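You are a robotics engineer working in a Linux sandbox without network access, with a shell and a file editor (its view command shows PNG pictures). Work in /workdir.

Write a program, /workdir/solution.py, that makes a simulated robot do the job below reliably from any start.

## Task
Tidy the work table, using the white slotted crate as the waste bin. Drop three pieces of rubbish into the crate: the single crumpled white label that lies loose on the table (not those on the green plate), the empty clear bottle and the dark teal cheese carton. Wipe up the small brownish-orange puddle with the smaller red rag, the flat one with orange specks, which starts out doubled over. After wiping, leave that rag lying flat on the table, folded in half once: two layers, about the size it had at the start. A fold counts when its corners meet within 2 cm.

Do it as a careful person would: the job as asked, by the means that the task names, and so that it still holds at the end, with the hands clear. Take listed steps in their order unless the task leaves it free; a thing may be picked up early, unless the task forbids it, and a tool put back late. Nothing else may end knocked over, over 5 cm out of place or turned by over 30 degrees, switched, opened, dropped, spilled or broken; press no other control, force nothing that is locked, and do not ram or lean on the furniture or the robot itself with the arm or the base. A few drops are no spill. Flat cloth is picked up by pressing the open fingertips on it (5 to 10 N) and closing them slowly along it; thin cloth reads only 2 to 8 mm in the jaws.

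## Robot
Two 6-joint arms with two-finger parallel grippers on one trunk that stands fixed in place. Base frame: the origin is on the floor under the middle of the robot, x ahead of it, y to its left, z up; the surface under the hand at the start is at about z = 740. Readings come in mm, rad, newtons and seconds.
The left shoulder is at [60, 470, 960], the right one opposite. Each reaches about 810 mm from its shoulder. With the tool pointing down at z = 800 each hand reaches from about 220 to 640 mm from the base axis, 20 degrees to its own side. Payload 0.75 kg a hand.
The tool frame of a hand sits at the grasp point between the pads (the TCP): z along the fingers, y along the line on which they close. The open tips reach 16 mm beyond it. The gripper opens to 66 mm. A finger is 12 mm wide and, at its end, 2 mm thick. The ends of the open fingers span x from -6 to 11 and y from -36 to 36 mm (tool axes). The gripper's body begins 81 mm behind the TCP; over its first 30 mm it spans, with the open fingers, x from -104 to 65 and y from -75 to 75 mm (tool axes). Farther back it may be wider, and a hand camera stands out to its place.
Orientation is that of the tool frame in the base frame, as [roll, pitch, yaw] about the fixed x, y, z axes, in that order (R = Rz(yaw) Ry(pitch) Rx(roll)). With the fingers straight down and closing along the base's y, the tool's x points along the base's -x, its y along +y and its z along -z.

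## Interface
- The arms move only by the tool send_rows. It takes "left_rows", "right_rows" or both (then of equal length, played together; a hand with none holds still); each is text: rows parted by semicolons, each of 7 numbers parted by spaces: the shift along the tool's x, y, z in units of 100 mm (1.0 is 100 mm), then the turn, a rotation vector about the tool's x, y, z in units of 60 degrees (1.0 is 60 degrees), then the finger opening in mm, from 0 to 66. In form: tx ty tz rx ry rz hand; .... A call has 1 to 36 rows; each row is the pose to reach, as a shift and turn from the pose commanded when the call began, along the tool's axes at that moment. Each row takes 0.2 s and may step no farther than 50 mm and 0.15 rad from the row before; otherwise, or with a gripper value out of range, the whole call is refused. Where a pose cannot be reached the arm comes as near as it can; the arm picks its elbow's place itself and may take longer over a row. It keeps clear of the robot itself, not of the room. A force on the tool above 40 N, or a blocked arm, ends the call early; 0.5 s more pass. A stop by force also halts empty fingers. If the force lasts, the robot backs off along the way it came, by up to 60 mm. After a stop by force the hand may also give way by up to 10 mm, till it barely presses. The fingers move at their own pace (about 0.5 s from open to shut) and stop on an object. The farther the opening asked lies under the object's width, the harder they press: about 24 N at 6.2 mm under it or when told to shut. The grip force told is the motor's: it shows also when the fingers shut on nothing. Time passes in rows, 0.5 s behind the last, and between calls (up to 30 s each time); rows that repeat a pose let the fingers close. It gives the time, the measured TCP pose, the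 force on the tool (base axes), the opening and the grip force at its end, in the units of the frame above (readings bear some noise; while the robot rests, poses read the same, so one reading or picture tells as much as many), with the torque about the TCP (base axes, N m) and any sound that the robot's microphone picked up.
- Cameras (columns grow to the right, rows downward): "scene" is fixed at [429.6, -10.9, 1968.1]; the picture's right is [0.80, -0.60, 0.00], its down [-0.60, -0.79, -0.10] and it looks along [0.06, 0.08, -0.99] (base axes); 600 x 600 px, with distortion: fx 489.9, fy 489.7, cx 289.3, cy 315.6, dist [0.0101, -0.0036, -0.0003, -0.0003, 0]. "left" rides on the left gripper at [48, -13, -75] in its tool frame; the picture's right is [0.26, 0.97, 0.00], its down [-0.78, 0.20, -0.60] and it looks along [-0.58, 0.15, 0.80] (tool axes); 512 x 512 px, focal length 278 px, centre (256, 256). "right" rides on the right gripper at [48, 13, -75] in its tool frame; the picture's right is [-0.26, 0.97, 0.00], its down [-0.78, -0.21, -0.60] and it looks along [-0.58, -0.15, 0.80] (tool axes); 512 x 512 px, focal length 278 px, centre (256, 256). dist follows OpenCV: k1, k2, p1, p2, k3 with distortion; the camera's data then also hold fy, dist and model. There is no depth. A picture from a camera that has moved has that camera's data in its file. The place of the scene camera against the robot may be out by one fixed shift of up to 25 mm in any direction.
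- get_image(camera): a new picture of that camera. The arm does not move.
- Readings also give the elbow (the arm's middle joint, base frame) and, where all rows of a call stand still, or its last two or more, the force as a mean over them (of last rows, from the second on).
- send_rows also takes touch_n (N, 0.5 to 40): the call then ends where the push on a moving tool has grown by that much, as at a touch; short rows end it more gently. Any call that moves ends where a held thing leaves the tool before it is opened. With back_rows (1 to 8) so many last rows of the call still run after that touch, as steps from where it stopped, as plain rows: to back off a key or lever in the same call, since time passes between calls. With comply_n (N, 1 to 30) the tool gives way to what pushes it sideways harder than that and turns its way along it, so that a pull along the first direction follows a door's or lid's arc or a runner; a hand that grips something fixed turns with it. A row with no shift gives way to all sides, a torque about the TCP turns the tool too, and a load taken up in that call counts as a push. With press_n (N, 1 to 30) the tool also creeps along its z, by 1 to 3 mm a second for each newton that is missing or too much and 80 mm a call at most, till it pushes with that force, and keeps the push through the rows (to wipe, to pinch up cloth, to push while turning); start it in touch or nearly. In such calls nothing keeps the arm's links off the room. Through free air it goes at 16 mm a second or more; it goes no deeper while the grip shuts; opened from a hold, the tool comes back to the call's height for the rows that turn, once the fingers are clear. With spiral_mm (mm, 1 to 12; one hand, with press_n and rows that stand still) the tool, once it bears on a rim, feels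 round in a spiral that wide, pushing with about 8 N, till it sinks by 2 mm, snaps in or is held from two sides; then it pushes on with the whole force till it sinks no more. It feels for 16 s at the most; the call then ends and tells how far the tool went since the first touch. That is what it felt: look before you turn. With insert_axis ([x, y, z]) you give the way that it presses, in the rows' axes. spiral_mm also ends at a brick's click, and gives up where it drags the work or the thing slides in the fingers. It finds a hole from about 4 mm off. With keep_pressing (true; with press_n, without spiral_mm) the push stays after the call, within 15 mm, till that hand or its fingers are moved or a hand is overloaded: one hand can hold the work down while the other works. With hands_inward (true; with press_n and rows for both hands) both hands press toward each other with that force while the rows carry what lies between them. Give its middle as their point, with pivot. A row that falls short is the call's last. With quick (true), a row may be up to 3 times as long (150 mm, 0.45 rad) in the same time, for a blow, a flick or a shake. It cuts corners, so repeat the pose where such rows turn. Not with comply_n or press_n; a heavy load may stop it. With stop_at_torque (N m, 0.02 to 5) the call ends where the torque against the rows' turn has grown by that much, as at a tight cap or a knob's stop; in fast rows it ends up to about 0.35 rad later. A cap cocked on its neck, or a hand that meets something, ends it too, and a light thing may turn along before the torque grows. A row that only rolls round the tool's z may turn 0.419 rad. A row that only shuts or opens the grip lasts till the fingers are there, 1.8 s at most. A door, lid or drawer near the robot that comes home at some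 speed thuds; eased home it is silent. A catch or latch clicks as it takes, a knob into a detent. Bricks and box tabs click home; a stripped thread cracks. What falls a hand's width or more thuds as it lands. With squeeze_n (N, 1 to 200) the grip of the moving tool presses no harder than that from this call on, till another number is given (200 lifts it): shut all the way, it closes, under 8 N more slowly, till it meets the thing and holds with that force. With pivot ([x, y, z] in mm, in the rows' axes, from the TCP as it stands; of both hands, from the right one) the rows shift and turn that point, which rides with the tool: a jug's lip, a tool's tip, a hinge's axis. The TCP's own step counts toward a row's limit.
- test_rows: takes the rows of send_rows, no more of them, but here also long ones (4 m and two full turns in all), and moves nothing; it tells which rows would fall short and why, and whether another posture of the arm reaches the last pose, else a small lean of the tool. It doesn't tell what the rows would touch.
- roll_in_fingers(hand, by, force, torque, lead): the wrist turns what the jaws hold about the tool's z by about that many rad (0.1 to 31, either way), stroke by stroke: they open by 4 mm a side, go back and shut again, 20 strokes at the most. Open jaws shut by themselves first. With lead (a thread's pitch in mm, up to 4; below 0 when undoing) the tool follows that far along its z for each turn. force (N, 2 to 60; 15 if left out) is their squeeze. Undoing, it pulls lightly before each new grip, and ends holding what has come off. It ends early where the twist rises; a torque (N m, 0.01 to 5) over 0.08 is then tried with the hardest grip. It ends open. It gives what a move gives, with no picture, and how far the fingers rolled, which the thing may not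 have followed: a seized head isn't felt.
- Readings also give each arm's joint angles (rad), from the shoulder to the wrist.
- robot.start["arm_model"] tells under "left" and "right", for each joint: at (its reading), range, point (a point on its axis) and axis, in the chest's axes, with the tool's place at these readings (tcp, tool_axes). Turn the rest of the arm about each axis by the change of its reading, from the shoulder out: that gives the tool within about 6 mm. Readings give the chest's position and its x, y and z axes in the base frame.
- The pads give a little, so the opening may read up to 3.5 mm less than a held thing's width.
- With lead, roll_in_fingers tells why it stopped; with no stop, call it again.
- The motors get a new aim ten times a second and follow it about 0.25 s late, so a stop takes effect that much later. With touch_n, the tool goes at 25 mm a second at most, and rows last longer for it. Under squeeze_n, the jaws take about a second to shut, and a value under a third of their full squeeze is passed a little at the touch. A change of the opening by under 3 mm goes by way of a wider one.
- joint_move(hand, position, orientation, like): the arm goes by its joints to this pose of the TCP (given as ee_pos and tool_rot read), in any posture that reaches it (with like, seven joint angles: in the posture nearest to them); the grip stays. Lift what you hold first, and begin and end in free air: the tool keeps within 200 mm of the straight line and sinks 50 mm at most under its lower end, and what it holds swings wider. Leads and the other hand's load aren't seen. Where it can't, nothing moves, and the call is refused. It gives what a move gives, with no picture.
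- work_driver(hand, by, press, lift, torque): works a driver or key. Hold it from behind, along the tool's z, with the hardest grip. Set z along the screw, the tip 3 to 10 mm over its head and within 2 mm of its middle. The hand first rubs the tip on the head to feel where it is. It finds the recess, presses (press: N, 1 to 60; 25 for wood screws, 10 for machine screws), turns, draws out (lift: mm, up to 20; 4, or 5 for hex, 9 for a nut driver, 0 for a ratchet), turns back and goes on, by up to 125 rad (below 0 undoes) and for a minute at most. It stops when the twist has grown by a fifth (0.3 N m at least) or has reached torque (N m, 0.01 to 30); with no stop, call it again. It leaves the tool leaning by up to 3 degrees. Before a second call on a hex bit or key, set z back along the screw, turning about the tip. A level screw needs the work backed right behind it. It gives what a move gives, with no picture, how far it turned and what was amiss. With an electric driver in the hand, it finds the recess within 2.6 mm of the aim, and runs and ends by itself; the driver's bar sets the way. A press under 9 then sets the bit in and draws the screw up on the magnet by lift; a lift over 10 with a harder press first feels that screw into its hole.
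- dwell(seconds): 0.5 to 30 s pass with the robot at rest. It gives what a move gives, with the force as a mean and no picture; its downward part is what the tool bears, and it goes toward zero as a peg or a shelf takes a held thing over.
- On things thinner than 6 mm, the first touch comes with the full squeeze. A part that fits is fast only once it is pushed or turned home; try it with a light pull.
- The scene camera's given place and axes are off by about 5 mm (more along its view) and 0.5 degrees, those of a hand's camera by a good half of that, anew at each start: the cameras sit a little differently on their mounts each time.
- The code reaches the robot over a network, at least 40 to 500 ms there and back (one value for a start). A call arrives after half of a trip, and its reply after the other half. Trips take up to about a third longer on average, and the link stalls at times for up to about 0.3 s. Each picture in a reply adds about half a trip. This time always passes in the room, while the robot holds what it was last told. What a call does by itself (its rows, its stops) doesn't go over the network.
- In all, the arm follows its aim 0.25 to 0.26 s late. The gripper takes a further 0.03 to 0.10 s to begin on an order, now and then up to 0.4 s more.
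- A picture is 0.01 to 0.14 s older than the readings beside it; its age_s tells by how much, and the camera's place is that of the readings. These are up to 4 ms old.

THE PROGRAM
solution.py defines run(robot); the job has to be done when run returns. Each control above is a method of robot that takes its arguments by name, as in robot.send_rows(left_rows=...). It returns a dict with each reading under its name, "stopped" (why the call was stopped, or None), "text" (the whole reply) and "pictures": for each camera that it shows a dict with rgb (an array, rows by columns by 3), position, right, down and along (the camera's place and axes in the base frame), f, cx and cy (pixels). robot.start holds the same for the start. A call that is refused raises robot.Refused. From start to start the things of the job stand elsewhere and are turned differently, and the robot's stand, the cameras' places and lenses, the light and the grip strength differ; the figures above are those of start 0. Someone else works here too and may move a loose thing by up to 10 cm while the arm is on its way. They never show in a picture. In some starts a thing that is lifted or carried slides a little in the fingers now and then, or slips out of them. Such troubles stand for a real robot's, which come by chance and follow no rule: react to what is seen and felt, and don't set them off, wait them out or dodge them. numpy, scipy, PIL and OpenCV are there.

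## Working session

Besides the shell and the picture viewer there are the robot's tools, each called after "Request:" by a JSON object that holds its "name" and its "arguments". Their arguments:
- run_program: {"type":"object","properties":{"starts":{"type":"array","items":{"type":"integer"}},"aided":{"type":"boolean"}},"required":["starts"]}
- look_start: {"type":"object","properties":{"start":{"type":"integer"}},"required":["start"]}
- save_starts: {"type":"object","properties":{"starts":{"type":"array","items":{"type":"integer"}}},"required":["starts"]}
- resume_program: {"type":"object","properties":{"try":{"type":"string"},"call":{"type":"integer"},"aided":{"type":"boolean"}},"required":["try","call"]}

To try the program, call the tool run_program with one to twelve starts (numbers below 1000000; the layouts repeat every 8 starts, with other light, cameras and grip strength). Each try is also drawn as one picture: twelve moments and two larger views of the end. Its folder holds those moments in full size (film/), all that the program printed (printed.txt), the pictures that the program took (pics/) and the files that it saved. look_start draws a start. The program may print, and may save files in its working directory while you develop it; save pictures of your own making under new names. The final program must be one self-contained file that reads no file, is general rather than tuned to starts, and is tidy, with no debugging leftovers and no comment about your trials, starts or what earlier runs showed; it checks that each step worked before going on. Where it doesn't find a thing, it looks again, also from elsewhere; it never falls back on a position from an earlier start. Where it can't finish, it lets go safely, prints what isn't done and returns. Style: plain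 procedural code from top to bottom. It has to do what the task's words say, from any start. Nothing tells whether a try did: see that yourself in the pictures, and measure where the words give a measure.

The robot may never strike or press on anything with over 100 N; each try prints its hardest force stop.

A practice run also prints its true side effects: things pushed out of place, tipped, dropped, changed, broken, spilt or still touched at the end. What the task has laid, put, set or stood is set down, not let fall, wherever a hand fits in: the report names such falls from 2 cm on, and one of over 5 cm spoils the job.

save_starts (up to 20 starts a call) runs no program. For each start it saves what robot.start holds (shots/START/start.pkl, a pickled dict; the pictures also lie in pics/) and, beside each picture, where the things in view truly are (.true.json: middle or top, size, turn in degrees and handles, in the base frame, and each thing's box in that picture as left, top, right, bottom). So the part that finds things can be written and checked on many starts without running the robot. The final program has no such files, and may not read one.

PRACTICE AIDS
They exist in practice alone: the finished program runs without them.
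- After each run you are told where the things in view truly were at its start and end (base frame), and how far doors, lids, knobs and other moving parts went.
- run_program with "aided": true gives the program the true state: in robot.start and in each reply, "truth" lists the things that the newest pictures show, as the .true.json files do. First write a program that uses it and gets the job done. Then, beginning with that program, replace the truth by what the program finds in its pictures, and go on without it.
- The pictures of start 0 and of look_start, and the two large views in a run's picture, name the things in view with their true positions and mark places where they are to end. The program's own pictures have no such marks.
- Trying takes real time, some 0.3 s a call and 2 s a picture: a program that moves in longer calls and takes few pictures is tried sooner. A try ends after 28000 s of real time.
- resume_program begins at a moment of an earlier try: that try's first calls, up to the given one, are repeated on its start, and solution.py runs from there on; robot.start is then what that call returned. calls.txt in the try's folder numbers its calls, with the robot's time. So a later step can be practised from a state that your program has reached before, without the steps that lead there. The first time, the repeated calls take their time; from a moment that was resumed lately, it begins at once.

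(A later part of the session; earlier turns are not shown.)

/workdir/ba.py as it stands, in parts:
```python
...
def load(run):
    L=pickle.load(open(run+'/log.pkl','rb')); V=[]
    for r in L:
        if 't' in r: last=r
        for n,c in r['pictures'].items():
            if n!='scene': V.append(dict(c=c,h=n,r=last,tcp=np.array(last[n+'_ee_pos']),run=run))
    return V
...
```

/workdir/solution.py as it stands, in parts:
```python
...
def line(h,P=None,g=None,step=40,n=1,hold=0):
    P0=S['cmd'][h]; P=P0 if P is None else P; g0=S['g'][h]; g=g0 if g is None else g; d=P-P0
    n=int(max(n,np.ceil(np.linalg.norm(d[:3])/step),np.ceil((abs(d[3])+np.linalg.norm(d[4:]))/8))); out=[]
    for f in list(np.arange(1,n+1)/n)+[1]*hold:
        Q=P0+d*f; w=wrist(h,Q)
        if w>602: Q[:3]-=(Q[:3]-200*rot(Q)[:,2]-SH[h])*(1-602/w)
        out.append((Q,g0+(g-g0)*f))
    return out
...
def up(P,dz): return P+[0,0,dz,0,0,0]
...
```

```bash
cd /workdir
cat > p_motion.py <<'EOF'
"""Tidy the work table: bin the rubbish, wipe up the puddle, leave the rag folded.

Lengths are in mm and angles in degrees, in the robot's base frame. A pose is a 4 x 4 matrix.
"""
import cv2
import numpy as np
from scipy.optimize import least_squares
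from scipy.spatial.transform import Rotation

TABLE = 740.0
TIP = 16.0                      # the fingertips lie this far beyond the TCP
OPEN = 66.0
UPPER_ARM, FOREARM, HAND = 305.8, 300.0, 200.0
JOINT_LOW = np.radians([-170, -85, 12, -100, 14, -170])
JOINT_HIGH = np.radians([170, 80.5, 162, 100, 124, 170])
DOWN = np.array([0.0, 0.0, -1.0])

STATE = {}                      # the robot, its last reply, and what is known of each arm


class Trouble(Exception):
    """A step cannot be done."""


# ---------------------------------------------------------------- geometry

def heading(angle):
    return np.array([np.cos(np.radians(angle)), np.sin(np.radians(angle))])


def bearing(vector):
    return np.degrees(np.arctan2(vector[1], vector[0]))


def wrap(angle, period=360):
    return (angle + period / 2) % period - period / 2


def length(vector):
    return float(np.linalg.norm(vector))


def turning(vector):
    return Rotation.from_rotvec(vector, degrees=True).as_matrix()


def make_pose(point, axes):
    pose = np.eye(4)
    pose[:3, :3], pose[:3, 3] = axes, point
    return pose


def pose_at(xy, z, yaw, lean=(0, 0)):
    """Fingers down, hand camera looking along `yaw`; the fingers then lean along the vector `lean`."""
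    axes = turning([lean[1], -lean[0], 0]) @ turning([0, 0, yaw]) @ np.diag([-1.0, 1.0, -1.0])
    return make_pose([xy[0], xy[1], z], axes)


def shifted(pose, xy=(0, 0), z=0):
    return make_pose(pose[:3, 3] + [xy[0], xy[1], z], pose[:3, :3])


def joints(hand, pose):
    """Waist, upper arm, elbow and wrist angles for a pose, or None where the arm cannot take it."""
    axes = STATE[hand]['twist'].T @ pose[:3, :3]
    x, y, z = pose[:3, 3] - HAND * axes[:, 2] - STATE[hand]['shoulder']
    cosine = (x * x + y * y + z * z - UPPER_ARM ** 2 - FOREARM ** 2) / (2 * UPPER_ARM * FOREARM)
    bend = np.arccos(np.clip(cosine, -1, 1))
    upper = np.arctan2(np.hypot(x, y), z) - np.arctan2(FOREARM * np.sin(bend), UPPER_ARM + FOREARM * cosine)
    waist = np.arctan2(y, x)
    wrist = Rotation.from_euler('ZY', [waist, upper + bend]).inv() * Rotation.from_matrix(axes)
    angles = np.r_[waist, upper, bend, wrist.as_euler('ZYZ')]
    return angles if np.all((angles > JOINT_LOW) & (angles < JOINT_HIGH)) else None


def pose_of_joints(hand, angles):
    waist, upper, bend = angles[:3]
    forearm = Rotation.from_euler('ZY', [waist, upper + bend])
    tool = forearm * Rotation.from_euler('ZYZ', angles[3:])
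    point = (Rotation.from_euler('ZY', [waist, upper]).apply([0, 0, UPPER_ARM])
             + forearm.apply([0, 0, FOREARM]) + tool.apply([0, 0, HAND]))
    return make_pose(STATE[hand]['shoulder'] + point, STATE[hand]['twist'] @ tool.as_matrix())


def outward(hand, xy):
    return bearing(np.asarray(xy) - STATE[hand]['shoulder'][:2])


def within_reach(hand, xy, z, yaw, spare=14):
    """The pose at this place with the least outward lean that leaves some reach to spare."""
    out = heading(outward(hand, xy))
    for lean in range(0, 56, 2):
        pose = pose_at(xy, z, yaw, lean * out)
        if all(joints(hand, shifted(pose, spare * k * out, -spare * abs(k))) is not None for k in (0, 1)):
            return pose
    return None


# ---------------------------------------------------------------- motion

def begin(robot):
    STATE.update(robot=robot, reply=robot.start)
    for hand in ('left', 'right'):
        shoulder = np.add(robot.start['chest position'], robot.start['arm_model'][hand]['point'][1])
        STATE[hand] = {'shoulder': shoulder, 'twist': np.eye(3), 'mount': np.zeros(3), 'grip': width(hand)}
        STATE[hand]['aim'] = measured(hand)


def measured(hand):
    axes = Rotation.from_euler('xyz', STATE['reply'][hand + '_tool_rot']).as_matrix()
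    return make_pose(STATE['reply'][hand + '_ee_pos'], STATE[hand]['twist'] @ axes)


def place(hand):
    return np.array(STATE['reply'][hand + '_ee_pos'])


def width(hand):
    return STATE['reply'][hand + '_grip_width']


def aim(hand):
    return STATE[hand]['aim']


def play(hand, poses, grip=None, hold=0, **options):
    """Send the hand through the poses while the fingers go to `grip`. True if nothing stopped it."""
    arm = STATE[hand]
    grips = np.linspace(arm['grip'], arm['grip'] if grip is None else grip, len(poses) + 1)[1:]
    steps = list(zip(poses, grips)) + [(poses[-1], grips[-1])] * hold
    sunk = 0.0
    for first in range(0, len(steps), 24):
        batch = [(shifted(pose, z=sunk), opening) for pose, opening in steps[first:first + 24]]
        axes = arm['twist'].T @ arm['aim'][:3, :3]
        rows = [np.r_[axes.T @ (pose - arm['aim'])[:3, 3] / 100,
                      Rotation.from_matrix(arm['aim'][:3, :3].T @ pose[:3, :3]).as_rotvec(degrees=True) / 60,
                      np.clip(opening, 0, OPEN)] for pose, opening in batch]
        if 'press_n' in options:
            options['insert_axis'] = (axes.T @ DOWN).tolist()
        text = ';'.join(' '.join(f'{value:.5f}' for value in row) for row in rows)
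        reply = STATE['reply'] = STATE['robot'].send_rows(**{hand + '_rows': text}, **options)
        arm['aim'], arm['grip'] = batch[-1]
        if reply['stopped'] or 'out of reach' in reply['text']:
            arm['aim'] = measured(hand)
            return False
        if 'press_n' in options:
            creep = place(hand)[2] - 16 - arm['aim'][2, 3]      # pressing leaves the aim under the hand
            arm['aim'], sunk = shifted(arm['aim'], z=creep), sunk + creep
    return True


def slide(hand, goal, grip=None, step=30, rows=1, **options):
    """Move in a straight line, at most `step` mm a row."""
    start = aim(hand)
    shift = (goal - start)[:3, 3]
    turn = Rotation.from_matrix(goal[:3, :3] @ start[:3, :3].T).as_rotvec(degrees=True)
    count = int(np.ceil(max(rows, length(shift) / step, length(turn) / 7)))
    poses = [make_pose(start[:3, 3] + share * shift, turning(share * turn) @ start[:3, :3])
             for share in np.arange(1, count + 1) / count]
    return play(hand, poses, grip, **options)


def nudge(hand, xy=(0, 0), z=0, **options):
    return slide(hand, shifted(aim(hand), xy, z), **options)


def swing(hand, goal, grip=None, step=40):
    """Move through free air by the joints, no lower than the straight line."""
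    first, last = joints(hand, aim(hand)), joints(hand, goal)
    if first is None or last is None:
        return slide(hand, goal, grip, step)
    for count in range(1, 200):
        poses = [aim(hand)]
        for share in np.arange(1, count + 1) / count:
            pose = pose_of_joints(hand, first + share * (last - first))
            poses.append(shifted(pose, z=max(0, aim(hand)[2, 3] * (1 - share) + goal[2, 3] * share - pose[2, 3])))
        if all(length((b - a)[:3, 3]) < step and length((b - a)[:3, :3]) < 0.19 for a, b in zip(poses, poses[1:])):
            break
    return play(hand, poses[1:], grip)


def settle(hand, point, across=1.5, upright=4):
    """The soft joints trail their aim: move the aim until the readings show the point."""
    for _ in range(5):
        miss = point - place(hand)
        if abs(miss[2]) < upright:
            miss[2] = 0
            if length(miss) < across:
                return True
        if not nudge(hand, miss[:2], miss[2]):
            break
    return length(point - place(hand)) < 3 * upright


def press(hand, force):
    """Creep straight down until the fingertips bear with this force."""
    for turn in range(5):
        height = place(hand)[2]
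        nudge(hand, rows=8, press_n=force)
        if turn and abs(place(hand)[2] - height) < 0.7:
            break


def rise(hand, height, **options):
    """Let off the sideways lag of the joints, then go straight up."""
    here = place(hand)
    slide(hand, make_pose([here[0], here[1], aim(hand)[2, 3]], aim(hand)[:3, :3]))
    return slide(hand, make_pose(here + [0, 0, height + 8], aim(hand)[:3, :3]), **options)


def tips_on(xy, z, yaw, lean=(0, 0)):
    """The pose that puts the middle of the fingertips at this place."""
    pose = pose_at(xy, z, yaw, lean)
    return make_pose(pose[:3, 3] - TIP * pose[:3, 2], pose[:3, :3])


def touch_down(hand, pose, grip, force):
    slide(hand, shifted(pose, z=50), grip)
    slide(hand, shifted(pose, z=4), step=15)
    settle(hand, pose[:3, 3] + [0, 0, 14], upright=8)
    press(hand, force)

EOF
cat > dbg.py <<'EOF'

import pickle
np.set_printoptions(suppress=True,precision=1,linewidth=200)
LOG=[]; TR={}
KEYS= {0: [429.6, -10.9, 1968.1], 1: [706.4, -199.6, 1883.9], 2: [788.0, 40.8, 1895.3], 3: [678.6, -132.3, 1934.5], 4: [872.2, -74.8, 1847.6], 5: [740.2, 478.4, 1941.4], 6: [759.2, 31.4, 1984.7], 7: [779.5, 361.3, 1975.8], 8: [733.1, 329.8, 1955.0], 9: [677.0, -138.9, 1908.4], 10: [757.8, -147.8, 1867.1], 11: [878.8, 174.1, 1924.8], 12: [612.5, 366.6, 1905.9], 13: [897.9, 390.3, 1915.5], 14: [923.6, 164.0, 1953.9], 15: [512.0, -174.4, 2315.3]}
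def which(robot):
    p=robot.start['pictures']['scene']['position']
    return min(KEYS,key=lambda i:np.linalg.norm(p-KEYS[i]))
class Spy:
    def __init__(s,r): s.r=r; s.start=r.start; s.Refused=r.Refused; s.note(r.start,'start',{})
    def note(s,r,n,k):
        TR.update({t['name']:t for t in r.get('truth',[])}); LOG.append(dict(r,call=n,args=k,aims={h:STATE[h]['aim'].copy() for h in('left','right') if h in STATE and 'aim' in STATE[h]}))
        if r.get('stopped') or 'out of reach' in r.get('text',''): print('  !',len(LOG)-1,[x[:60] for x in r if 'stopped ' in x or 'reach' in x],str(r.get('stopped'))[:70])
    def __getattr__(s,n):
        def f(**k):
            r=getattr(s.r,n)(**k); s.note(r,n,k); return r
        return f
def pic(c): return STATE['robot'].get_image(camera=c)['pictures'][c]
def say(tag,name='crumpled label'):
    t=TR.get(name)
    if t is None: print(tag,'unseen'); return
    C=np.array(t['own_corners']); print(tag,*np.array(t['centre']).astype(int),'sides',*np.linalg.norm(C-np.roll(C,1,0),axis=1).astype(int),'top',int(t['top_z']),'open',t['lies_open'],'g',width('left'),width('right'))
def xy(name): return np.array(TR[name]['centre'][:2])
def run(robot):
    try:
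        begin(Spy(robot)); test(which(robot) if robot.start['pictures'].get('scene') else -1)
    finally: pickle.dump(LOG,open('log.pkl','wb'))
EOF
cat > x.py <<'EOF'
def pinch(P,g,n=6):
    h='left'; touch_down(h,P,g,n); nudge(h,grip=0,rows=10,hold=3,press_n=n); rise(h,25,step=15)
def test(k):
    h='left'; swing('right',pose_at([300,-300],1000,0)); swing(h,pose_at([260,330],1000,-30)); pic('scene'); pic(h)
    l=xy('crumpled label'); b=xy('empty bottle'); a=bearing(b-l); a=-6+90*round((a+6)/90); u=heading(a); v=heading(a+90)
    yaw=a+180 if k!=8 else a; lean=(24 if k!=8 else 35)*u; sg=1 if k in(0,1,4) else -1
    for roll in (6,4,2,0):
        l=xy('crumpled label'); P=tips_on(l,TABLE,yaw,lean+sg*roll*v)
        if roll==6: swing(h,shifted(P,-40*u,240),50); slide(h,shifted(P,-30*u,100))
        pinch(P,50); say('roll%d'%(sg*roll))
        if TR['crumpled label']['centre'][2]>755: break
    else: return
    nudge(h,-20*u,70); nudge(h,-20*u,110); spot=np.array([300,380+(l[1]>300)*80.])
    P=tips_on(spot,TABLE,0); swing(h,shifted(P,z=200)); touch_down(h,shifted(P,z=8),None,3); say('down')
    nudge(h,grip=30,rows=6); nudge(h,grip=60,rows=3); rise(h,50); say('free'); pic(h)
    for i,z in enumerate((100,100,100,200)):
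        l=xy('crumpled label')
        if length(l-spot)>120: break
        P=tips_on(l,TABLE,(-90,0,-90,0)[i]); pinch(P,60,5); say('re'); pic(h)
        P=tips_on(spot,TABLE+z,0); slide(h,P); nudge(h,grip=20,rows=3); nudge(h,grip=60,rows=2,hold=5); say('drop%d'%z); pic(h)
EOF
cat p_motion.py dbg.py x.py > solution.py
cat > t1.py <<'EOF'
exec(open('solution.py').read())
s=pickle.load(open('shots/0/start.pkl','rb'))
class R: start=s
begin(R)
for h in('left','right'):
    q=joints(h,measured(h)); print(np.round(q,3).tolist(),s[h+'_joint angles'],np.abs(pose_of_joints(h,q)-measured(h)).max())
for l,b in(((360,200),(432,248)),((360,250),(426,203)),((360,350),(411,251))):
  l=np.array(l);a=bearing(b-l); a=-6+90*round((a+6)/90); u=heading(a)
  for yaw,L in((a+180,24),(a,35)):
    P=tips_on(l,TABLE,yaw,L*u); print(a,yaw,[None if q is None else np.degrees(q).astype(int).tolist() for q in(joints('left',P),joints('left',shifted(P,-40*u,240)))])
EOF
python3 t1.py
```

```text
[-0.868, 0.288, 1.095, -0.001, 1.768, -0.869] [0.867, 0.093, 0.0, 1.29, 0.002, 1.77, 0.867] 1.7607443281164592e-16
[1.081, 0.671, 0.662, -0.001, 1.821, 1.081] [1.08, 0.476, 0.0, 0.857, 0.0, 1.822, 1.079] 1.1368683772161603e-13
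-6 174 [[-50, 38, 112, 56, 20, 83], [-56, 4, 102, 21, 58, 121]]
-6 -6 [[-55, 40, 117, 93, 25, -138], [-61, 1, 109, 36, 53, -73]]
-6 174 [[-44, 34, 120, 70, 15, 73], [-50, -3, 110, 19, 56, 127]]
-6 -6 [None, [-56, -6, 117, 34, 50, -68]]
-96 84 [[-6, 36, 118, -45, 34, -50], [1, 4, 102, -24, 77, -76]]
-96 -96 [[0, 40, 117, -56, 43, 145], [7, 7, 103, -34, 80, 112]]
```

Request:
{"name": "run_program", "arguments": {"starts": [0,8,3,4], "aided": true}}

```text
start 0: the program ran to its end; ended at 78 s after 44 calls; force stops 1, the hardest at 40 N; side effects: none; picture: runs/014_start0/film.png
truly, at the start (base frame, mm): crumpled label middle [360.0, 200.0, 742.0], its own corners [[342.0, 220.0, 740.0], [338.0, 184.0, 742.0], [378.0, 180.0, 742.0], [382.0, 216.0, 740.0]], 100% lying open; slotted crate middle [785.0, 331.0, 812.0], turned -6.0 degrees; empty bottle middle [432.0, 248.0, 817.0], turned -44.0 degrees; cheese carton middle [320.0, 100.0, 757.0], turned -90.0 degrees; small rag middle [380.0, -20.0, 742.0], its own corners [[278.0, -24.0, 740.0], [300.0, -20.0, 743.0], [465.0, -64.0, 744.0], [446.0, -92.0, 740.0]], 69% lying open; white work table top [588.0, -83.0, 740.0], turned -90.0 degrees; bottle cap middle [432.0, 248.0, 888.0], turned -44.0 degrees; paper label middle [542.0, -141.0, 751.0], its own corners [[557.0, -165.0, 745.0], [565.0, -126.0, 748.0], [528.0, -119.0, 762.0], [518.0, -157.0, 753.0]], 100% lying open; paper label middle [526.0, -175.0, 750.0], its own corners [[505.0, -192.0, 756.0], [510.0, -152.0, 756.0], [548.0, -157.0, 746.0], [543.0, -197.0, 745.0]], 100% lying open; paper label middle [540.0, -151.0, 751.0], its own corners [[516.0, -141.0, 761.0], [552.0, -126.0, 752.0], [566.0, -162.0, 746.0], [528.0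, -177.0, 749.0]], 100% lying open; glue cap middle [461.0, -271.0, 753.0], turned -56.0 degrees; paper label middle [537.0, -206.0, 748.0], its own corners [[516.0, -188.0, 753.0], [520.0, -228.0, 753.0], [559.0, -223.0, 746.0], [554.0, -184.0, 743.0]], 100% lying open; paper label middle [581.0, -115.0, 750.0], its own corners [[608.0, -107.0, 750.0], [573.0, -89.0, 759.0], [554.0, -123.0, 751.0], [589.0, -141.0, 743.0]], 100% lying open; bottle cap middle [690.0, -64.0, 888.0], turned -94.0 degrees; paper label middle [585.0, -125.0, 749.0], its own corners [[605.0, -106.0, 751.0], [604.0, -145.0, 744.0], [564.0, -144.0, 746.0], [566.0, -105.0, 754.0]], 100% lying open; paper label middle [554.0, -193.0, 745.0], its own corners [[566.0, -219.0, 744.0], [529.0, -205.0, 750.0], [543.0, -167.0, 746.0], [580.0, -182.0, 743.0]], 100% lying open
truly, at the end (base frame, mm): slotted crate middle [785.0, 331.0, 812.0], turned -6.0 degrees; empty bottle middle [432.0, 248.0, 817.0], turned -44.0 degrees; cheese carton middle [321.0, 98.0, 757.0], turned -90.0 degrees; small rag middle [380.0, -20.0, 742.0], its own corners [[278.0, -24.0, 740.0], [300.0, -20.0, 743.0], [465.0, -64.0, 744.0], [446.0, -92.0, 740.0]], 69% lying open; white work table top [588.0, -83.0, 740.0], turned -90.0 degrees; bottle cap middle [432.0, 248.0, 888.0], turned -44.0 degrees; glue cap middle [461.0, -271.0, 753.0], turned -56.0 degrees; large rag middle [320.0, -520.0, 751.0], its own corners [[279.0, -423.0, 740.0], [336.0, -616.0, 740.0], [389.0, -595.0, 740.0], [337.0, -420.0, 740.0]], 43% lying open; paper label middle [537.0, -206.0, 748.0], its own corners [[516.0, -188.0, 753.0], [520.0, -228.0, 753.0], [559.0, -223.0, 746.0], [554.0, -184.0, 743.0]], 100% lying open; paper label middle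 [526.0, -175.0, 750.0], its own corners [[505.0, -192.0, 756.0], [510.0, -152.0, 756.0], [548.0, -157.0, 746.0], [543.0, -197.0, 745.0]], 100% lying open; paper label middle [545.0, -218.0, 748.0], its own corners [[521.0, -204.0, 751.0], [531.0, -242.0, 753.0], [569.0, -233.0, 746.0], [559.0, -194.0, 745.0]], 100% lying open; paper label middle [553.0, -232.0, 749.0], its own corners [[565.0, -207.0, 746.0], [528.0, -219.0, 752.0], [542.0, -256.0, 757.0], [578.0, -244.0, 746.0]], 100% lying open; paper label middle [556.0, -237.0, 748.0], its own corners [[583.0, -243.0, 744.0], [562.0, -210.0, 743.0], [529.0, -231.0, 751.0], [551.0, -265.0, 753.0]], 100% lying open; paper label middle [554.0, -193.0, 745.0], its own corners [[566.0, -219.0, 744.0], [529.0, -205.0, 750.0], [543.0, -167.0, 746.0], [580.0, -182.0, 743.0]], 100% lying open; paper label middle [540.0, -151.0, 751.0], its own corners [[516.0, -141.0, 761.0], [552.0, -126.0, 752.0], [566.0, -162.0, 746.0], [528.0, -177.0, 749.0]], 100% lying open; paper label middle [542.0, -141.0, 751.0], its own corners [[557.0, -165.0, 745.0], [565.0, -126.0, 748.0], [528.0, -119.0, 762.0], [518.0, -157.0, 753.0]], 100% lying open
roll6 362 199 773 sides 31 24 39 12 top 780 open 0.4 g 1.5 66.0
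down 304 381 746 sides 31 21 36 15 top 759 open 0.33 g 1.8 66.0
free 301 385 744 sides 33 24 37 18 top 751 open 0.51 g 60.3 66.0
  ! 37 ['stopped in row 8 (left hand)'] stopped in row 8 (left hand): the force on the tool passed its limit a
re 301 372 776 sides 36 25 26 8 top 786 open 0.41 g 1.5 66.0
drop100 -31 -292 1317 sides 37 38 37 23 top 1329 open 0.75 g 60.6 66.0

start 8: the program ran to its end; ended at 122 s after 70 calls; force stops 1, the hardest at 40 N; side effects: none; picture: runs/014_start8/film.png
truly, at the start (base frame, mm): crumpled label middle [360.0, 200.0, 742.0], its own corners [[342.0, 220.0, 740.0], [338.0, 183.0, 742.0], [378.0, 180.0, 742.0], [382.0, 216.0, 740.0]], 100% lying open; slotted crate middle [785.0, 331.0, 812.0], turned -6.0 degrees; empty bottle middle [432.0, 248.0, 817.0], turned -44.0 degrees; cheese carton middle [320.0, 100.0, 757.0], turned -90.0 degrees; small rag middle [380.0, -20.0, 742.0], its own corners [[278.0, -24.0, 740.0], [300.0, -20.0, 743.0], [465.0, -64.0, 744.0], [446.0, -92.0, 740.0]], 69% lying open; white work table top [587.0, -84.0, 740.0], turned -90.0 degrees; bottle cap middle [432.0, 248.0, 888.0], turned -44.0 degrees; paper label middle [542.0, -142.0, 751.0], its own corners [[557.0, -165.0, 745.0], [565.0, -126.0, 748.0], [528.0, -120.0, 762.0], [518.0, -157.0, 753.0]], 100% lying open; paper label middle [526.0, -175.0, 750.0], its own corners [[505.0, -192.0, 756.0], [510.0, -153.0, 756.0], [548.0, -157.0, 746.0], [543.0, -197.0, 745.0]], 100% lying open; paper label middle [540.0, -152.0, 751.0], its own corners [[516.0, -141.0, 761.0], [552.0, -126.0, 752.0], [566.0, -163.0, 746.0], [528.0, -177.0, 749.0]], 100% lying open; glue cap middle [461.0, -271.0, 753.0], turned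 -57.0 degrees; paper label middle [537.0, -206.0, 748.0], its own corners [[516.0, -188.0, 753.0], [520.0, -228.0, 753.0], [559.0, -224.0, 746.0], [554.0, -184.0, 743.0]], 100% lying open; paper label middle [581.0, -115.0, 750.0], its own corners [[608.0, -107.0, 750.0], [573.0, -89.0, 759.0], [554.0, -123.0, 751.0], [589.0, -141.0, 743.0]], 100% lying open; bottle cap middle [690.0, -64.0, 888.0], turned -94.0 degrees; paper label middle [565.0, -163.0, 745.0], its own corners [[575.0, -189.0, 744.0], [591.0, -152.0, 744.0], [554.0, -137.0, 749.0], [539.0, -174.0, 748.0]], 100% lying open; paper label middle [585.0, -125.0, 749.0], its own corners [[605.0, -106.0, 751.0], [604.0, -145.0, 744.0], [564.0, -144.0, 746.0], [566.0, -105.0, 754.0]], 100% lying open
truly, at the end (base frame, mm): slotted crate middle [785.0, 331.0, 812.0], turned -6.0 degrees; empty bottle middle [432.0, 248.0, 817.0], turned -44.0 degrees; cheese carton middle [320.0, 100.0, 757.0], turned -90.0 degrees; small rag middle [380.0, -20.0, 742.0], its own corners [[278.0, -24.0, 740.0], [300.0, -20.0, 743.0], [465.0, -64.0, 744.0], [446.0, -92.0, 740.0]], 69% lying open; white work table top [587.0, -84.0, 740.0], turned -90.0 degrees; bottle cap middle [432.0, 248.0, 888.0], turned -44.0 degrees; glue cap middle [461.0, -271.0, 753.0], turned -57.0 degrees; large rag middle [320.0, -520.0, 751.0], its own corners [[279.0, -423.0, 740.0], [336.0, -616.0, 740.0], [389.0, -596.0, 740.0], [337.0, -421.0, 740.0]], 43% lying open; paper label middle [537.0, -206.0, 748.0], its own corners [[516.0, -188.0, 753.0], [520.0, -228.0, 753.0], [559.0, -224.0, 746.0], [554.0, -184.0, 743.0]], 100% lying open; paper label middle [526.0, -175.0, 750.0], its own corners [[505.0, -192.0, 756.0], [510.0, -153.0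, 756.0], [548.0, -157.0, 746.0], [543.0, -197.0, 745.0]], 100% lying open; paper label middle [545.0, -219.0, 748.0], its own corners [[521.0, -204.0, 751.0], [531.0, -243.0, 753.0], [569.0, -233.0, 746.0], [559.0, -194.0, 745.0]], 100% lying open; paper label middle [553.0, -232.0, 749.0], its own corners [[565.0, -207.0, 746.0], [528.0, -219.0, 752.0], [542.0, -256.0, 757.0], [578.0, -245.0, 746.0]], 100% lying open; paper label middle [556.0, -237.0, 748.0], its own corners [[583.0, -244.0, 744.0], [562.0, -210.0, 743.0], [529.0, -231.0, 751.0], [551.0, -265.0, 753.0]], 100% lying open; paper label middle [554.0, -193.0, 745.0], its own corners [[566.0, -219.0, 744.0], [529.0, -205.0, 750.0], [543.0, -168.0, 746.0], [580.0, -182.0, 743.0]], 100% lying open; paper label middle [540.0, -152.0, 751.0], its own corners [[516.0, -141.0, 761.0], [552.0, -126.0, 752.0], [566.0, -163.0, 746.0], [528.0, -177.0, 749.0]], 100% lying open; paper label middle [570.0, -221.0, 745.0], its own corners [[575.0, -249.0, 747.0], [598.0, -216.0, 743.0], [565.0, -193.0, 744.0], [543.0, -226.0, 749.0]], 100% lying open
roll-6 360 195 773 sides 36 30 39 28 top 783 open 0.71 g 1.4 66.1
down 290 375 747 sides 33 29 37 29 top 763 open 0.65 g 1.4 66.1
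free 296 359 744 sides 35 33 39 30 top 751 open 0.82 g 59.6 66.1
re 291 360 786 sides 26 12 23 25 top 796 open 0.28 g 1.6 66.1
drop100 297 376 746 sides 25 15 22 27 top 755 open 0.31 g 59.8 66.1
  ! 50 ['stopped in row 4 (left hand)'] stopped in row 4 (left hand): the force on the tool passed its limit a
re 293 379 772 sides 10 3 13 12 top 782 open 0.11 g 1.8 66.1
drop100 283 411 745 sides 11 6 14 17 top 756 open 0.18 g 60.5 66.1
re 278 406 785 sides 7 6 17 19 top 796 open 0.13 g 1.4 66.1
drop100 489 140 1764 sides 12 22 25 22 top 1774 open 0.34 g 60.3 66.1

start 3: the program ran to its end; ended at 113 s after 58 calls; force stops 1, the hardest at 40 N; side effects: none; picture: runs/014_start3/film.png
truly, at the start (base frame, mm): crumpled label middle [360.0, 200.0, 742.0], its own corners [[342.0, 220.0, 740.0], [338.0, 184.0, 742.0], [378.0, 180.0, 742.0], [382.0, 216.0, 740.0]], 100% lying open; slotted crate middle [751.0, 328.0, 812.0], turned -99.0 degrees; empty bottle middle [443.0, 228.0, 817.0], turned -32.0 degrees; cheese carton middle [320.0, 100.0, 757.0], turned -90.0 degrees; small rag middle [380.0, -20.0, 742.0], its own corners [[278.0, -24.0, 740.0], [300.0, -20.0, 743.0], [465.0, -64.0, 744.0], [446.0, -92.0, 740.0]], 69% lying open; white work table top [588.0, -83.0, 740.0], turned -90.0 degrees; bottle cap middle [443.0, 228.0, 888.0], turned -32.0 degrees; paper label middle [526.0, -175.0, 750.0], its own corners [[505.0, -192.0, 756.0], [510.0, -152.0, 756.0], [548.0, -157.0, 746.0], [543.0, -197.0, 745.0]], 100% lying open; paper label middle [542.0, -141.0, 751.0], its own corners [[557.0, -165.0, 745.0], [565.0, -126.0, 748.0], [528.0, -119.0, 762.0], [518.0, -157.0, 753.0]], 100% lying open; paper label middle [540.0, -151.0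, 751.0], its own corners [[516.0, -141.0, 761.0], [552.0, -126.0, 752.0], [566.0, -162.0, 746.0], [528.0, -177.0, 749.0]], 100% lying open; glue cap middle [461.0, -271.0, 753.0], turned -56.0 degrees; paper label middle [537.0, -206.0, 748.0], its own corners [[516.0, -188.0, 753.0], [520.0, -228.0, 753.0], [559.0, -223.0, 746.0], [554.0, -184.0, 743.0]], 100% lying open; paper label middle [581.0, -115.0, 750.0], its own corners [[608.0, -107.0, 750.0], [573.0, -89.0, 759.0], [554.0, -123.0, 751.0], [589.0, -141.0, 743.0]], 100% lying open; paper label middle [565.0, -163.0, 745.0], its own corners [[575.0, -189.0, 744.0], [591.0, -152.0, 744.0], [554.0, -137.0, 749.0], [539.0, -174.0, 748.0]], 100% lying open; paper label middle [554.0, -193.0, 745.0], its own corners [[566.0, -219.0, 744.0], [529.0, -205.0, 750.0], [543.0, -167.0, 746.0], [580.0, -182.0, 743.0]], 100% lying open; paper label middle [545.0, -218.0, 748.0], its own corners [[521.0, -204.0, 751.0], [531.0, -242.0, 753.0], [569.0, -233.0, 746.0], [559.0, -194.0, 745.0]], 100% lying open
truly, at the end (base frame, mm): crumpled label middle [521.0, 360.0, 746.0], its own corners [[501.0, 354.0, 741.0], [520.0, 362.0, 751.0], [538.0, 364.0, 744.0], [529.0, 359.0, 741.0]], 34% lying open; slotted crate middle [751.0, 328.0, 812.0], turned -99.0 degrees; empty bottle middle [443.0, 228.0, 817.0], turned -32.0 degrees; cheese carton middle [320.0, 100.0, 757.0], turned -90.0 degrees; small rag middle [380.0, -20.0, 742.0], its own corners [[278.0, -24.0, 740.0], [300.0, -20.0, 743.0], [465.0, -64.0, 744.0], [446.0, -92.0, 740.0]], 69% lying open; white work table top [588.0, -83.0, 740.0], turned -90.0 degrees; bottle cap middle [443.0, 228.0, 888.0], turned -32.0 degrees; glue cap middle [461.0, -271.0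, 753.0], turned -56.0 degrees; large rag middle [320.0, -520.0, 751.0], its own corners [[279.0, -423.0, 740.0], [336.0, -616.0, 740.0], [389.0, -595.0, 740.0], [337.0, -420.0, 740.0]], 43% lying open; paper label middle [537.0, -206.0, 748.0], its own corners [[516.0, -188.0, 753.0], [520.0, -228.0, 753.0], [559.0, -223.0, 746.0], [554.0, -184.0, 743.0]], 100% lying open; paper label middle [526.0, -175.0, 750.0], its own corners [[505.0, -192.0, 756.0], [510.0, -152.0, 756.0], [548.0, -157.0, 746.0], [543.0, -197.0, 745.0]], 100% lying open; paper label middle [545.0, -218.0, 748.0], its own corners [[521.0, -204.0, 751.0], [531.0, -242.0, 753.0], [569.0, -233.0, 746.0], [559.0, -194.0, 745.0]], 100% lying open; paper label middle [553.0, -232.0, 749.0], its own corners [[565.0, -207.0, 746.0], [528.0, -219.0, 752.0], [542.0, -256.0, 757.0], [578.0, -244.0, 746.0]], 100% lying open; paper label middle [556.0, -237.0, 748.0], its own corners [[583.0, -243.0, 744.0], [562.0, -210.0, 743.0], [529.0, -231.0, 751.0], [551.0, -265.0, 753.0]], 100% lying open; paper label middle [554.0, -193.0, 745.0], its own corners [[566.0, -219.0, 744.0], [529.0, -205.0, 750.0], [543.0, -167.0, 746.0], [580.0, -182.0, 743.0]], 100% lying open; paper label middle [540.0, -151.0, 751.0], its own corners [[516.0, -141.0, 761.0], [552.0, -126.0, 752.0], [566.0, -162.0, 746.0], [528.0, -177.0, 749.0]], 100% lying open
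  ! 11 ['stopped in row 6 (left hand)'] stopped in row 6 (left hand): the force on the tool passed its limit a
roll-6 355 199 765 sides 39 32 40 22 top 773 open 0.8 g 1.4 66.1
down 311 387 746 sides 36 33 40 22 top 757 open 0.76 g 1.4 66.1
free 309 415 743 sides 38 35 39 25 top 748 open 0.85 g 60.3 66.1
re 306 414 790 sides 26 26 15 26 top 805 open 0.21 g 1.7 66.1
drop100 298 369 744 sides 27 27 17 27 top 752 open 0.51 g 60.6 66.1
  ! 51 ['stopped in row 7 (left hand)'] stopped in row 7 (left hand): the held thing left the tool; the comman
re 297 373 778 sides 29 20 19 9 top 789 open 0.18 g 2.0 66.1
drop100 531 382 749 sides 28 22 19 10 top 762 open 0.28 g 60.0 66.1

start 4: the program ran to its end; ended at 184 s after 115 calls; force stops 3, the hardest at 40 N; side effects: none; picture: runs/014_start4/film.png
truly, at the start (base frame, mm): crumpled label middle [360.0, 350.0, 742.0], its own corners [[342.0, 370.0, 740.0], [338.0, 334.0, 742.0], [378.0, 330.0, 742.0], [382.0, 366.0, 740.0]], 100% lying open; slotted crate middle [716.0, 372.0, 812.0], turned -90.0 degrees; empty bottle middle [411.0, 251.0, 817.0], turned 167.0 degrees; cheese carton middle [320.0, 250.0, 757.0], turned -90.0 degrees; small rag middle [380.0, 130.0, 742.0], its own corners [[278.0, 126.0, 740.0], [300.0, 130.0, 743.0], [465.0, 86.0, 744.0], [446.0, 58.0, 740.0]], 69% lying open; white work table top [588.0, 67.0, 740.0], turned -90.0 degrees; bottle cap middle [411.0, 251.0, 888.0], turned 167.0 degrees; large rag middle [320.0, -370.0, 751.0], its own corners [[279.0, -273.0, 740.0], [336.0, -466.0, 740.0], [389.0, -445.0, 740.0], [337.0, -270.0, 740.0]], 43% lying open; paper strip middle [551.0, -281.0, 740.0], its own corners [[562.0, -274.0, 741.0], [522.0, -284.0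, 740.0], [524.0, -290.0, 740.0], [578.0, -281.0, 741.0]], 100% lying open; label sheet middle [701.0, -394.0, 741.0], its own corners [[560.0, -267.0, 740.0], [530.0, -475.0, 740.0], [840.0, -520.0, 746.0], [870.0, -313.0, 751.0]], 100% lying open; paper strip middle [706.0, -343.0, 741.0], its own corners [[593.0, -338.0, 741.0], [593.0, -341.0, 741.0], [815.0, -360.0, 744.0], [767.0, -340.0, 741.0]], 100% lying open
truly, at the end (base frame, mm): crumpled label middle [231.0, 452.0, 745.0], its own corners [[219.0, 446.0, 742.0], [245.0, 453.0, 740.0], [220.0, 455.0, 749.0], [214.0, 453.0, 743.0]], 37% lying open; slotted crate middle [716.0, 372.0, 812.0], turned -90.0 degrees; empty bottle middle [411.0, 251.0, 817.0], turned 167.0 degrees; cheese carton middle [320.0, 250.0, 757.0], turned -90.0 degrees; small rag middle [380.0, 130.0, 742.0], its own corners [[278.0, 126.0, 740.0], [300.0, 130.0, 743.0], [465.0, 86.0, 744.0], [446.0, 58.0, 740.0]], 69% lying open; white work table top [588.0, 67.0, 740.0], turned -90.0 degrees; bottle cap middle [411.0, 251.0, 888.0], turned 167.0 degrees; large rag middle [320.0, -370.0, 751.0], its own corners [[279.0, -273.0, 740.0], [336.0, -466.0, 740.0], [389.0, -445.0, 740.0], [337.0, -270.0, 740.0]], 43% lying open; glue cap middle [461.0, -121.0, 753.0], turned -56.0 degrees; paper strip middle [551.0, -281.0, 740.0], its own corners [[562.0, -274.0, 741.0], [522.0, -284.0, 740.0], [524.0, -290.0, 740.0], [578.0, -281.0, 741.0]], 100% lying open; paper label middle [556.0, -87.0, 748.0], its own corners [[583.0, -93.0, 744.0], [562.0, -60.0, 743.0], [529.0, -81.0, 751.0], [551.0, -115.0, 753.0]], 100% lying open; paper label middle [553.0, -82.0, 749.0], its own corners [[565.0, -57.0, 746.0], [528.0, -69.0, 752.0],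 [542.0, -106.0, 757.0], [578.0, -94.0, 746.0]], 100% lying open; paper label middle [545.0, -68.0, 748.0], its own corners [[521.0, -54.0, 751.0], [531.0, -92.0, 753.0], [569.0, -83.0, 746.0], [559.0, -44.0, 745.0]], 100% lying open; paper label middle [537.0, -56.0, 748.0], its own corners [[516.0, -38.0, 753.0], [520.0, -78.0, 753.0], [559.0, -73.0, 746.0], [554.0, -34.0, 743.0]], 100% lying open; paper label middle [596.0, -107.0, 749.0], its own corners [[624.0, -104.0, 749.0], [593.0, -79.0, 743.0], [568.0, -110.0, 749.0], [599.0, -134.0, 755.0]], 100% lying open; paper label middle [606.0, -120.0, 750.0], its own corners [[580.0, -108.0, 747.0], [593.0, -144.0, 757.0], [631.0, -132.0, 755.0], [618.0, -95.0, 744.0]], 100% lying open
  ! 12 ['stopped in row 8 (left hand)'] stopped in row 8 (left hand): the force on the tool passed its limit a
roll6 375 348 742 sides 40 36 40 36 top 744 open 0.99 g 0.0 65.9
  ! 24 ['stopped in row 4 (left hand)'] stopped in row 4 (left hand): the held thing left the tool; the comman
roll4 384 345 742 sides 40 36 39 36 top 744 open 1.0 g 0.0 65.9
  ! 34 ['stopped in row 3 (left hand)'] stopped in row 3 (left hand): the held thing left the tool; the comman
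roll2 401 342 742 sides 40 37 40 36 top 744 open 1.0 g 0.0 65.9
  ! 41 ['stopped in row 5 (left hand)'] stopped in row 5 (left hand): the held thing left the tool; the comman
roll0 394 338 773 sides 9 26 23 11 top 788 open 0.24 g 1.5 65.9
down 293 458 749 sides 9 26 23 12 top 764 open 0.19 g 1.5 65.9
free 289 451 756 sides 10 25 25 16 top 766 open 0.27 g 60.3 65.9
  ! 65 ['stopped in row 5 (left hand)'] stopped in row 5 (left hand): the force on the tool passed its limit a
re 280 448 783 sides 9 27 25 5 top 793 open 0.15 g 1.1 65.9
drop100 255 437 753 sides 9 27 25 9 top 762 open 0.29 g 59.6 65.9
  ! 82 ['stopped in row 10 (left hand)'] stopped in row 10 (left hand): the force on the tool passed its limit 
re 231 452 745 sides 8 27 26 8 top 750 open 0.37 g 0.0 65.9
drop100 231 452 745 sides 8 27 26 8 top 750 open 0.37 g 59.9 65.9
  ! 90 ['left hand out of reach, approached as far as the arm can'] None
  ! 91 ['left hand out of reach, approached as far as the arm can'] None
  ! 92 ['left hand out of reach, approached as far as the arm can'] None
  ! 93 ['left hand out of reach, approached as far as the arm can'] None
  ! 94 ['left hand out of reach, approached as far as the arm can'] None
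  ! 95 ['left hand out of reach, approached as far as the arm can'] None
re 231 452 745 sides 8 27 26 8 top 750 open 0.37 g 0.0 65.9
drop100 231 452 745 sides 8 27 26 8 top 750 open 0.37 g 59.9 65.9
  ! 104 ['left hand out of reach, approached as far as the arm can'] None
  ! 105 ['left hand out of reach, approached as far as the arm can'] None
  ! 106 ['left hand out of reach, approached as far as the arm can'] None
  ! 107 ['left hand out of reach, approached as far as the arm can'] None
  ! 108 ['left hand out of reach, approached as far as the arm can'] None
re 231 452 745 sides 8 27 26 8 top 750 open 0.37 g 0.0 65.9
drop200 231 452 745 sides 8 27 26 8 top 750 open 0.37 g 59.9 65.9
```

```bash
cd /workdir
cat > x.py <<'EOF'
def pinch(P,g,n=6):
    h='left'; touch_down(h,P,g,n)
    for i in range(3):
        if nudge(h,grip=0,rows=10 if i==0 else 4,hold=3,press_n=n): break
        STATE[h]['grip']=width(h); press(h,n)
    rise(h,25,step=15)
def test(k):
    h='left'; swing('right',pose_at([300,-300],1000,0)); swing(h,pose_at([260,330],1000,-30)); pic('scene'); pic(h)
    l=xy('crumpled label'); a=-6; u=heading(a); yaw=a+180; P=tips_on(l,TABLE,yaw,24*u)
    swing(h,shifted(P,-40*u,240),50); slide(h,shifted(P,-30*u,100)); pinch(P,50); say('held'); nudge(h,-20*u,70); nudge(h,-20*u,150)
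    L={0:36,8:42}[k]; sh=STATE[h]['shoulder'][:2]; swing(h,pose_at(sh+480*u,1020,a,10*u))
    r=max(r for r in range(650,760) if joints(h,pose_at(sh+r*u,770,a,L*u)) is not None); print('r',r)
    swing(h,pose_at(sh+r*u,930,a,L*u)); pic('scene'); pic(h); c0=xy('slotted crate')
    for z in [860,820]+list(range(800,735,-8)):
        slide(h,pose_at(sh+r*u,z,a,L*u),step=10); low=np.array(TR['crumpled label']['own_corners'])[:,2].min(); d=xy('slotted crate')-c0
        print(z,'r %.0f z %.0f'%(length(place(h)[:2]-sh),place(h)[2]),'low',low,'crate',d,TR['slotted crate']['tilt'],'F',np.array(STATE['reply']['left_contact_force']).astype(int))
        if low<749 or length(d)>8: break
    pic('scene'); nudge(h,grip=30,rows=8); say('open'); nudge(h,grip=50,rows=3); nudge(h,z=180,step=15); say('end'); print(xy('slotted crate')-c0)
EOF
cat p_motion.py dbg.py x.py > solution.py
```

```text
(no output)
```

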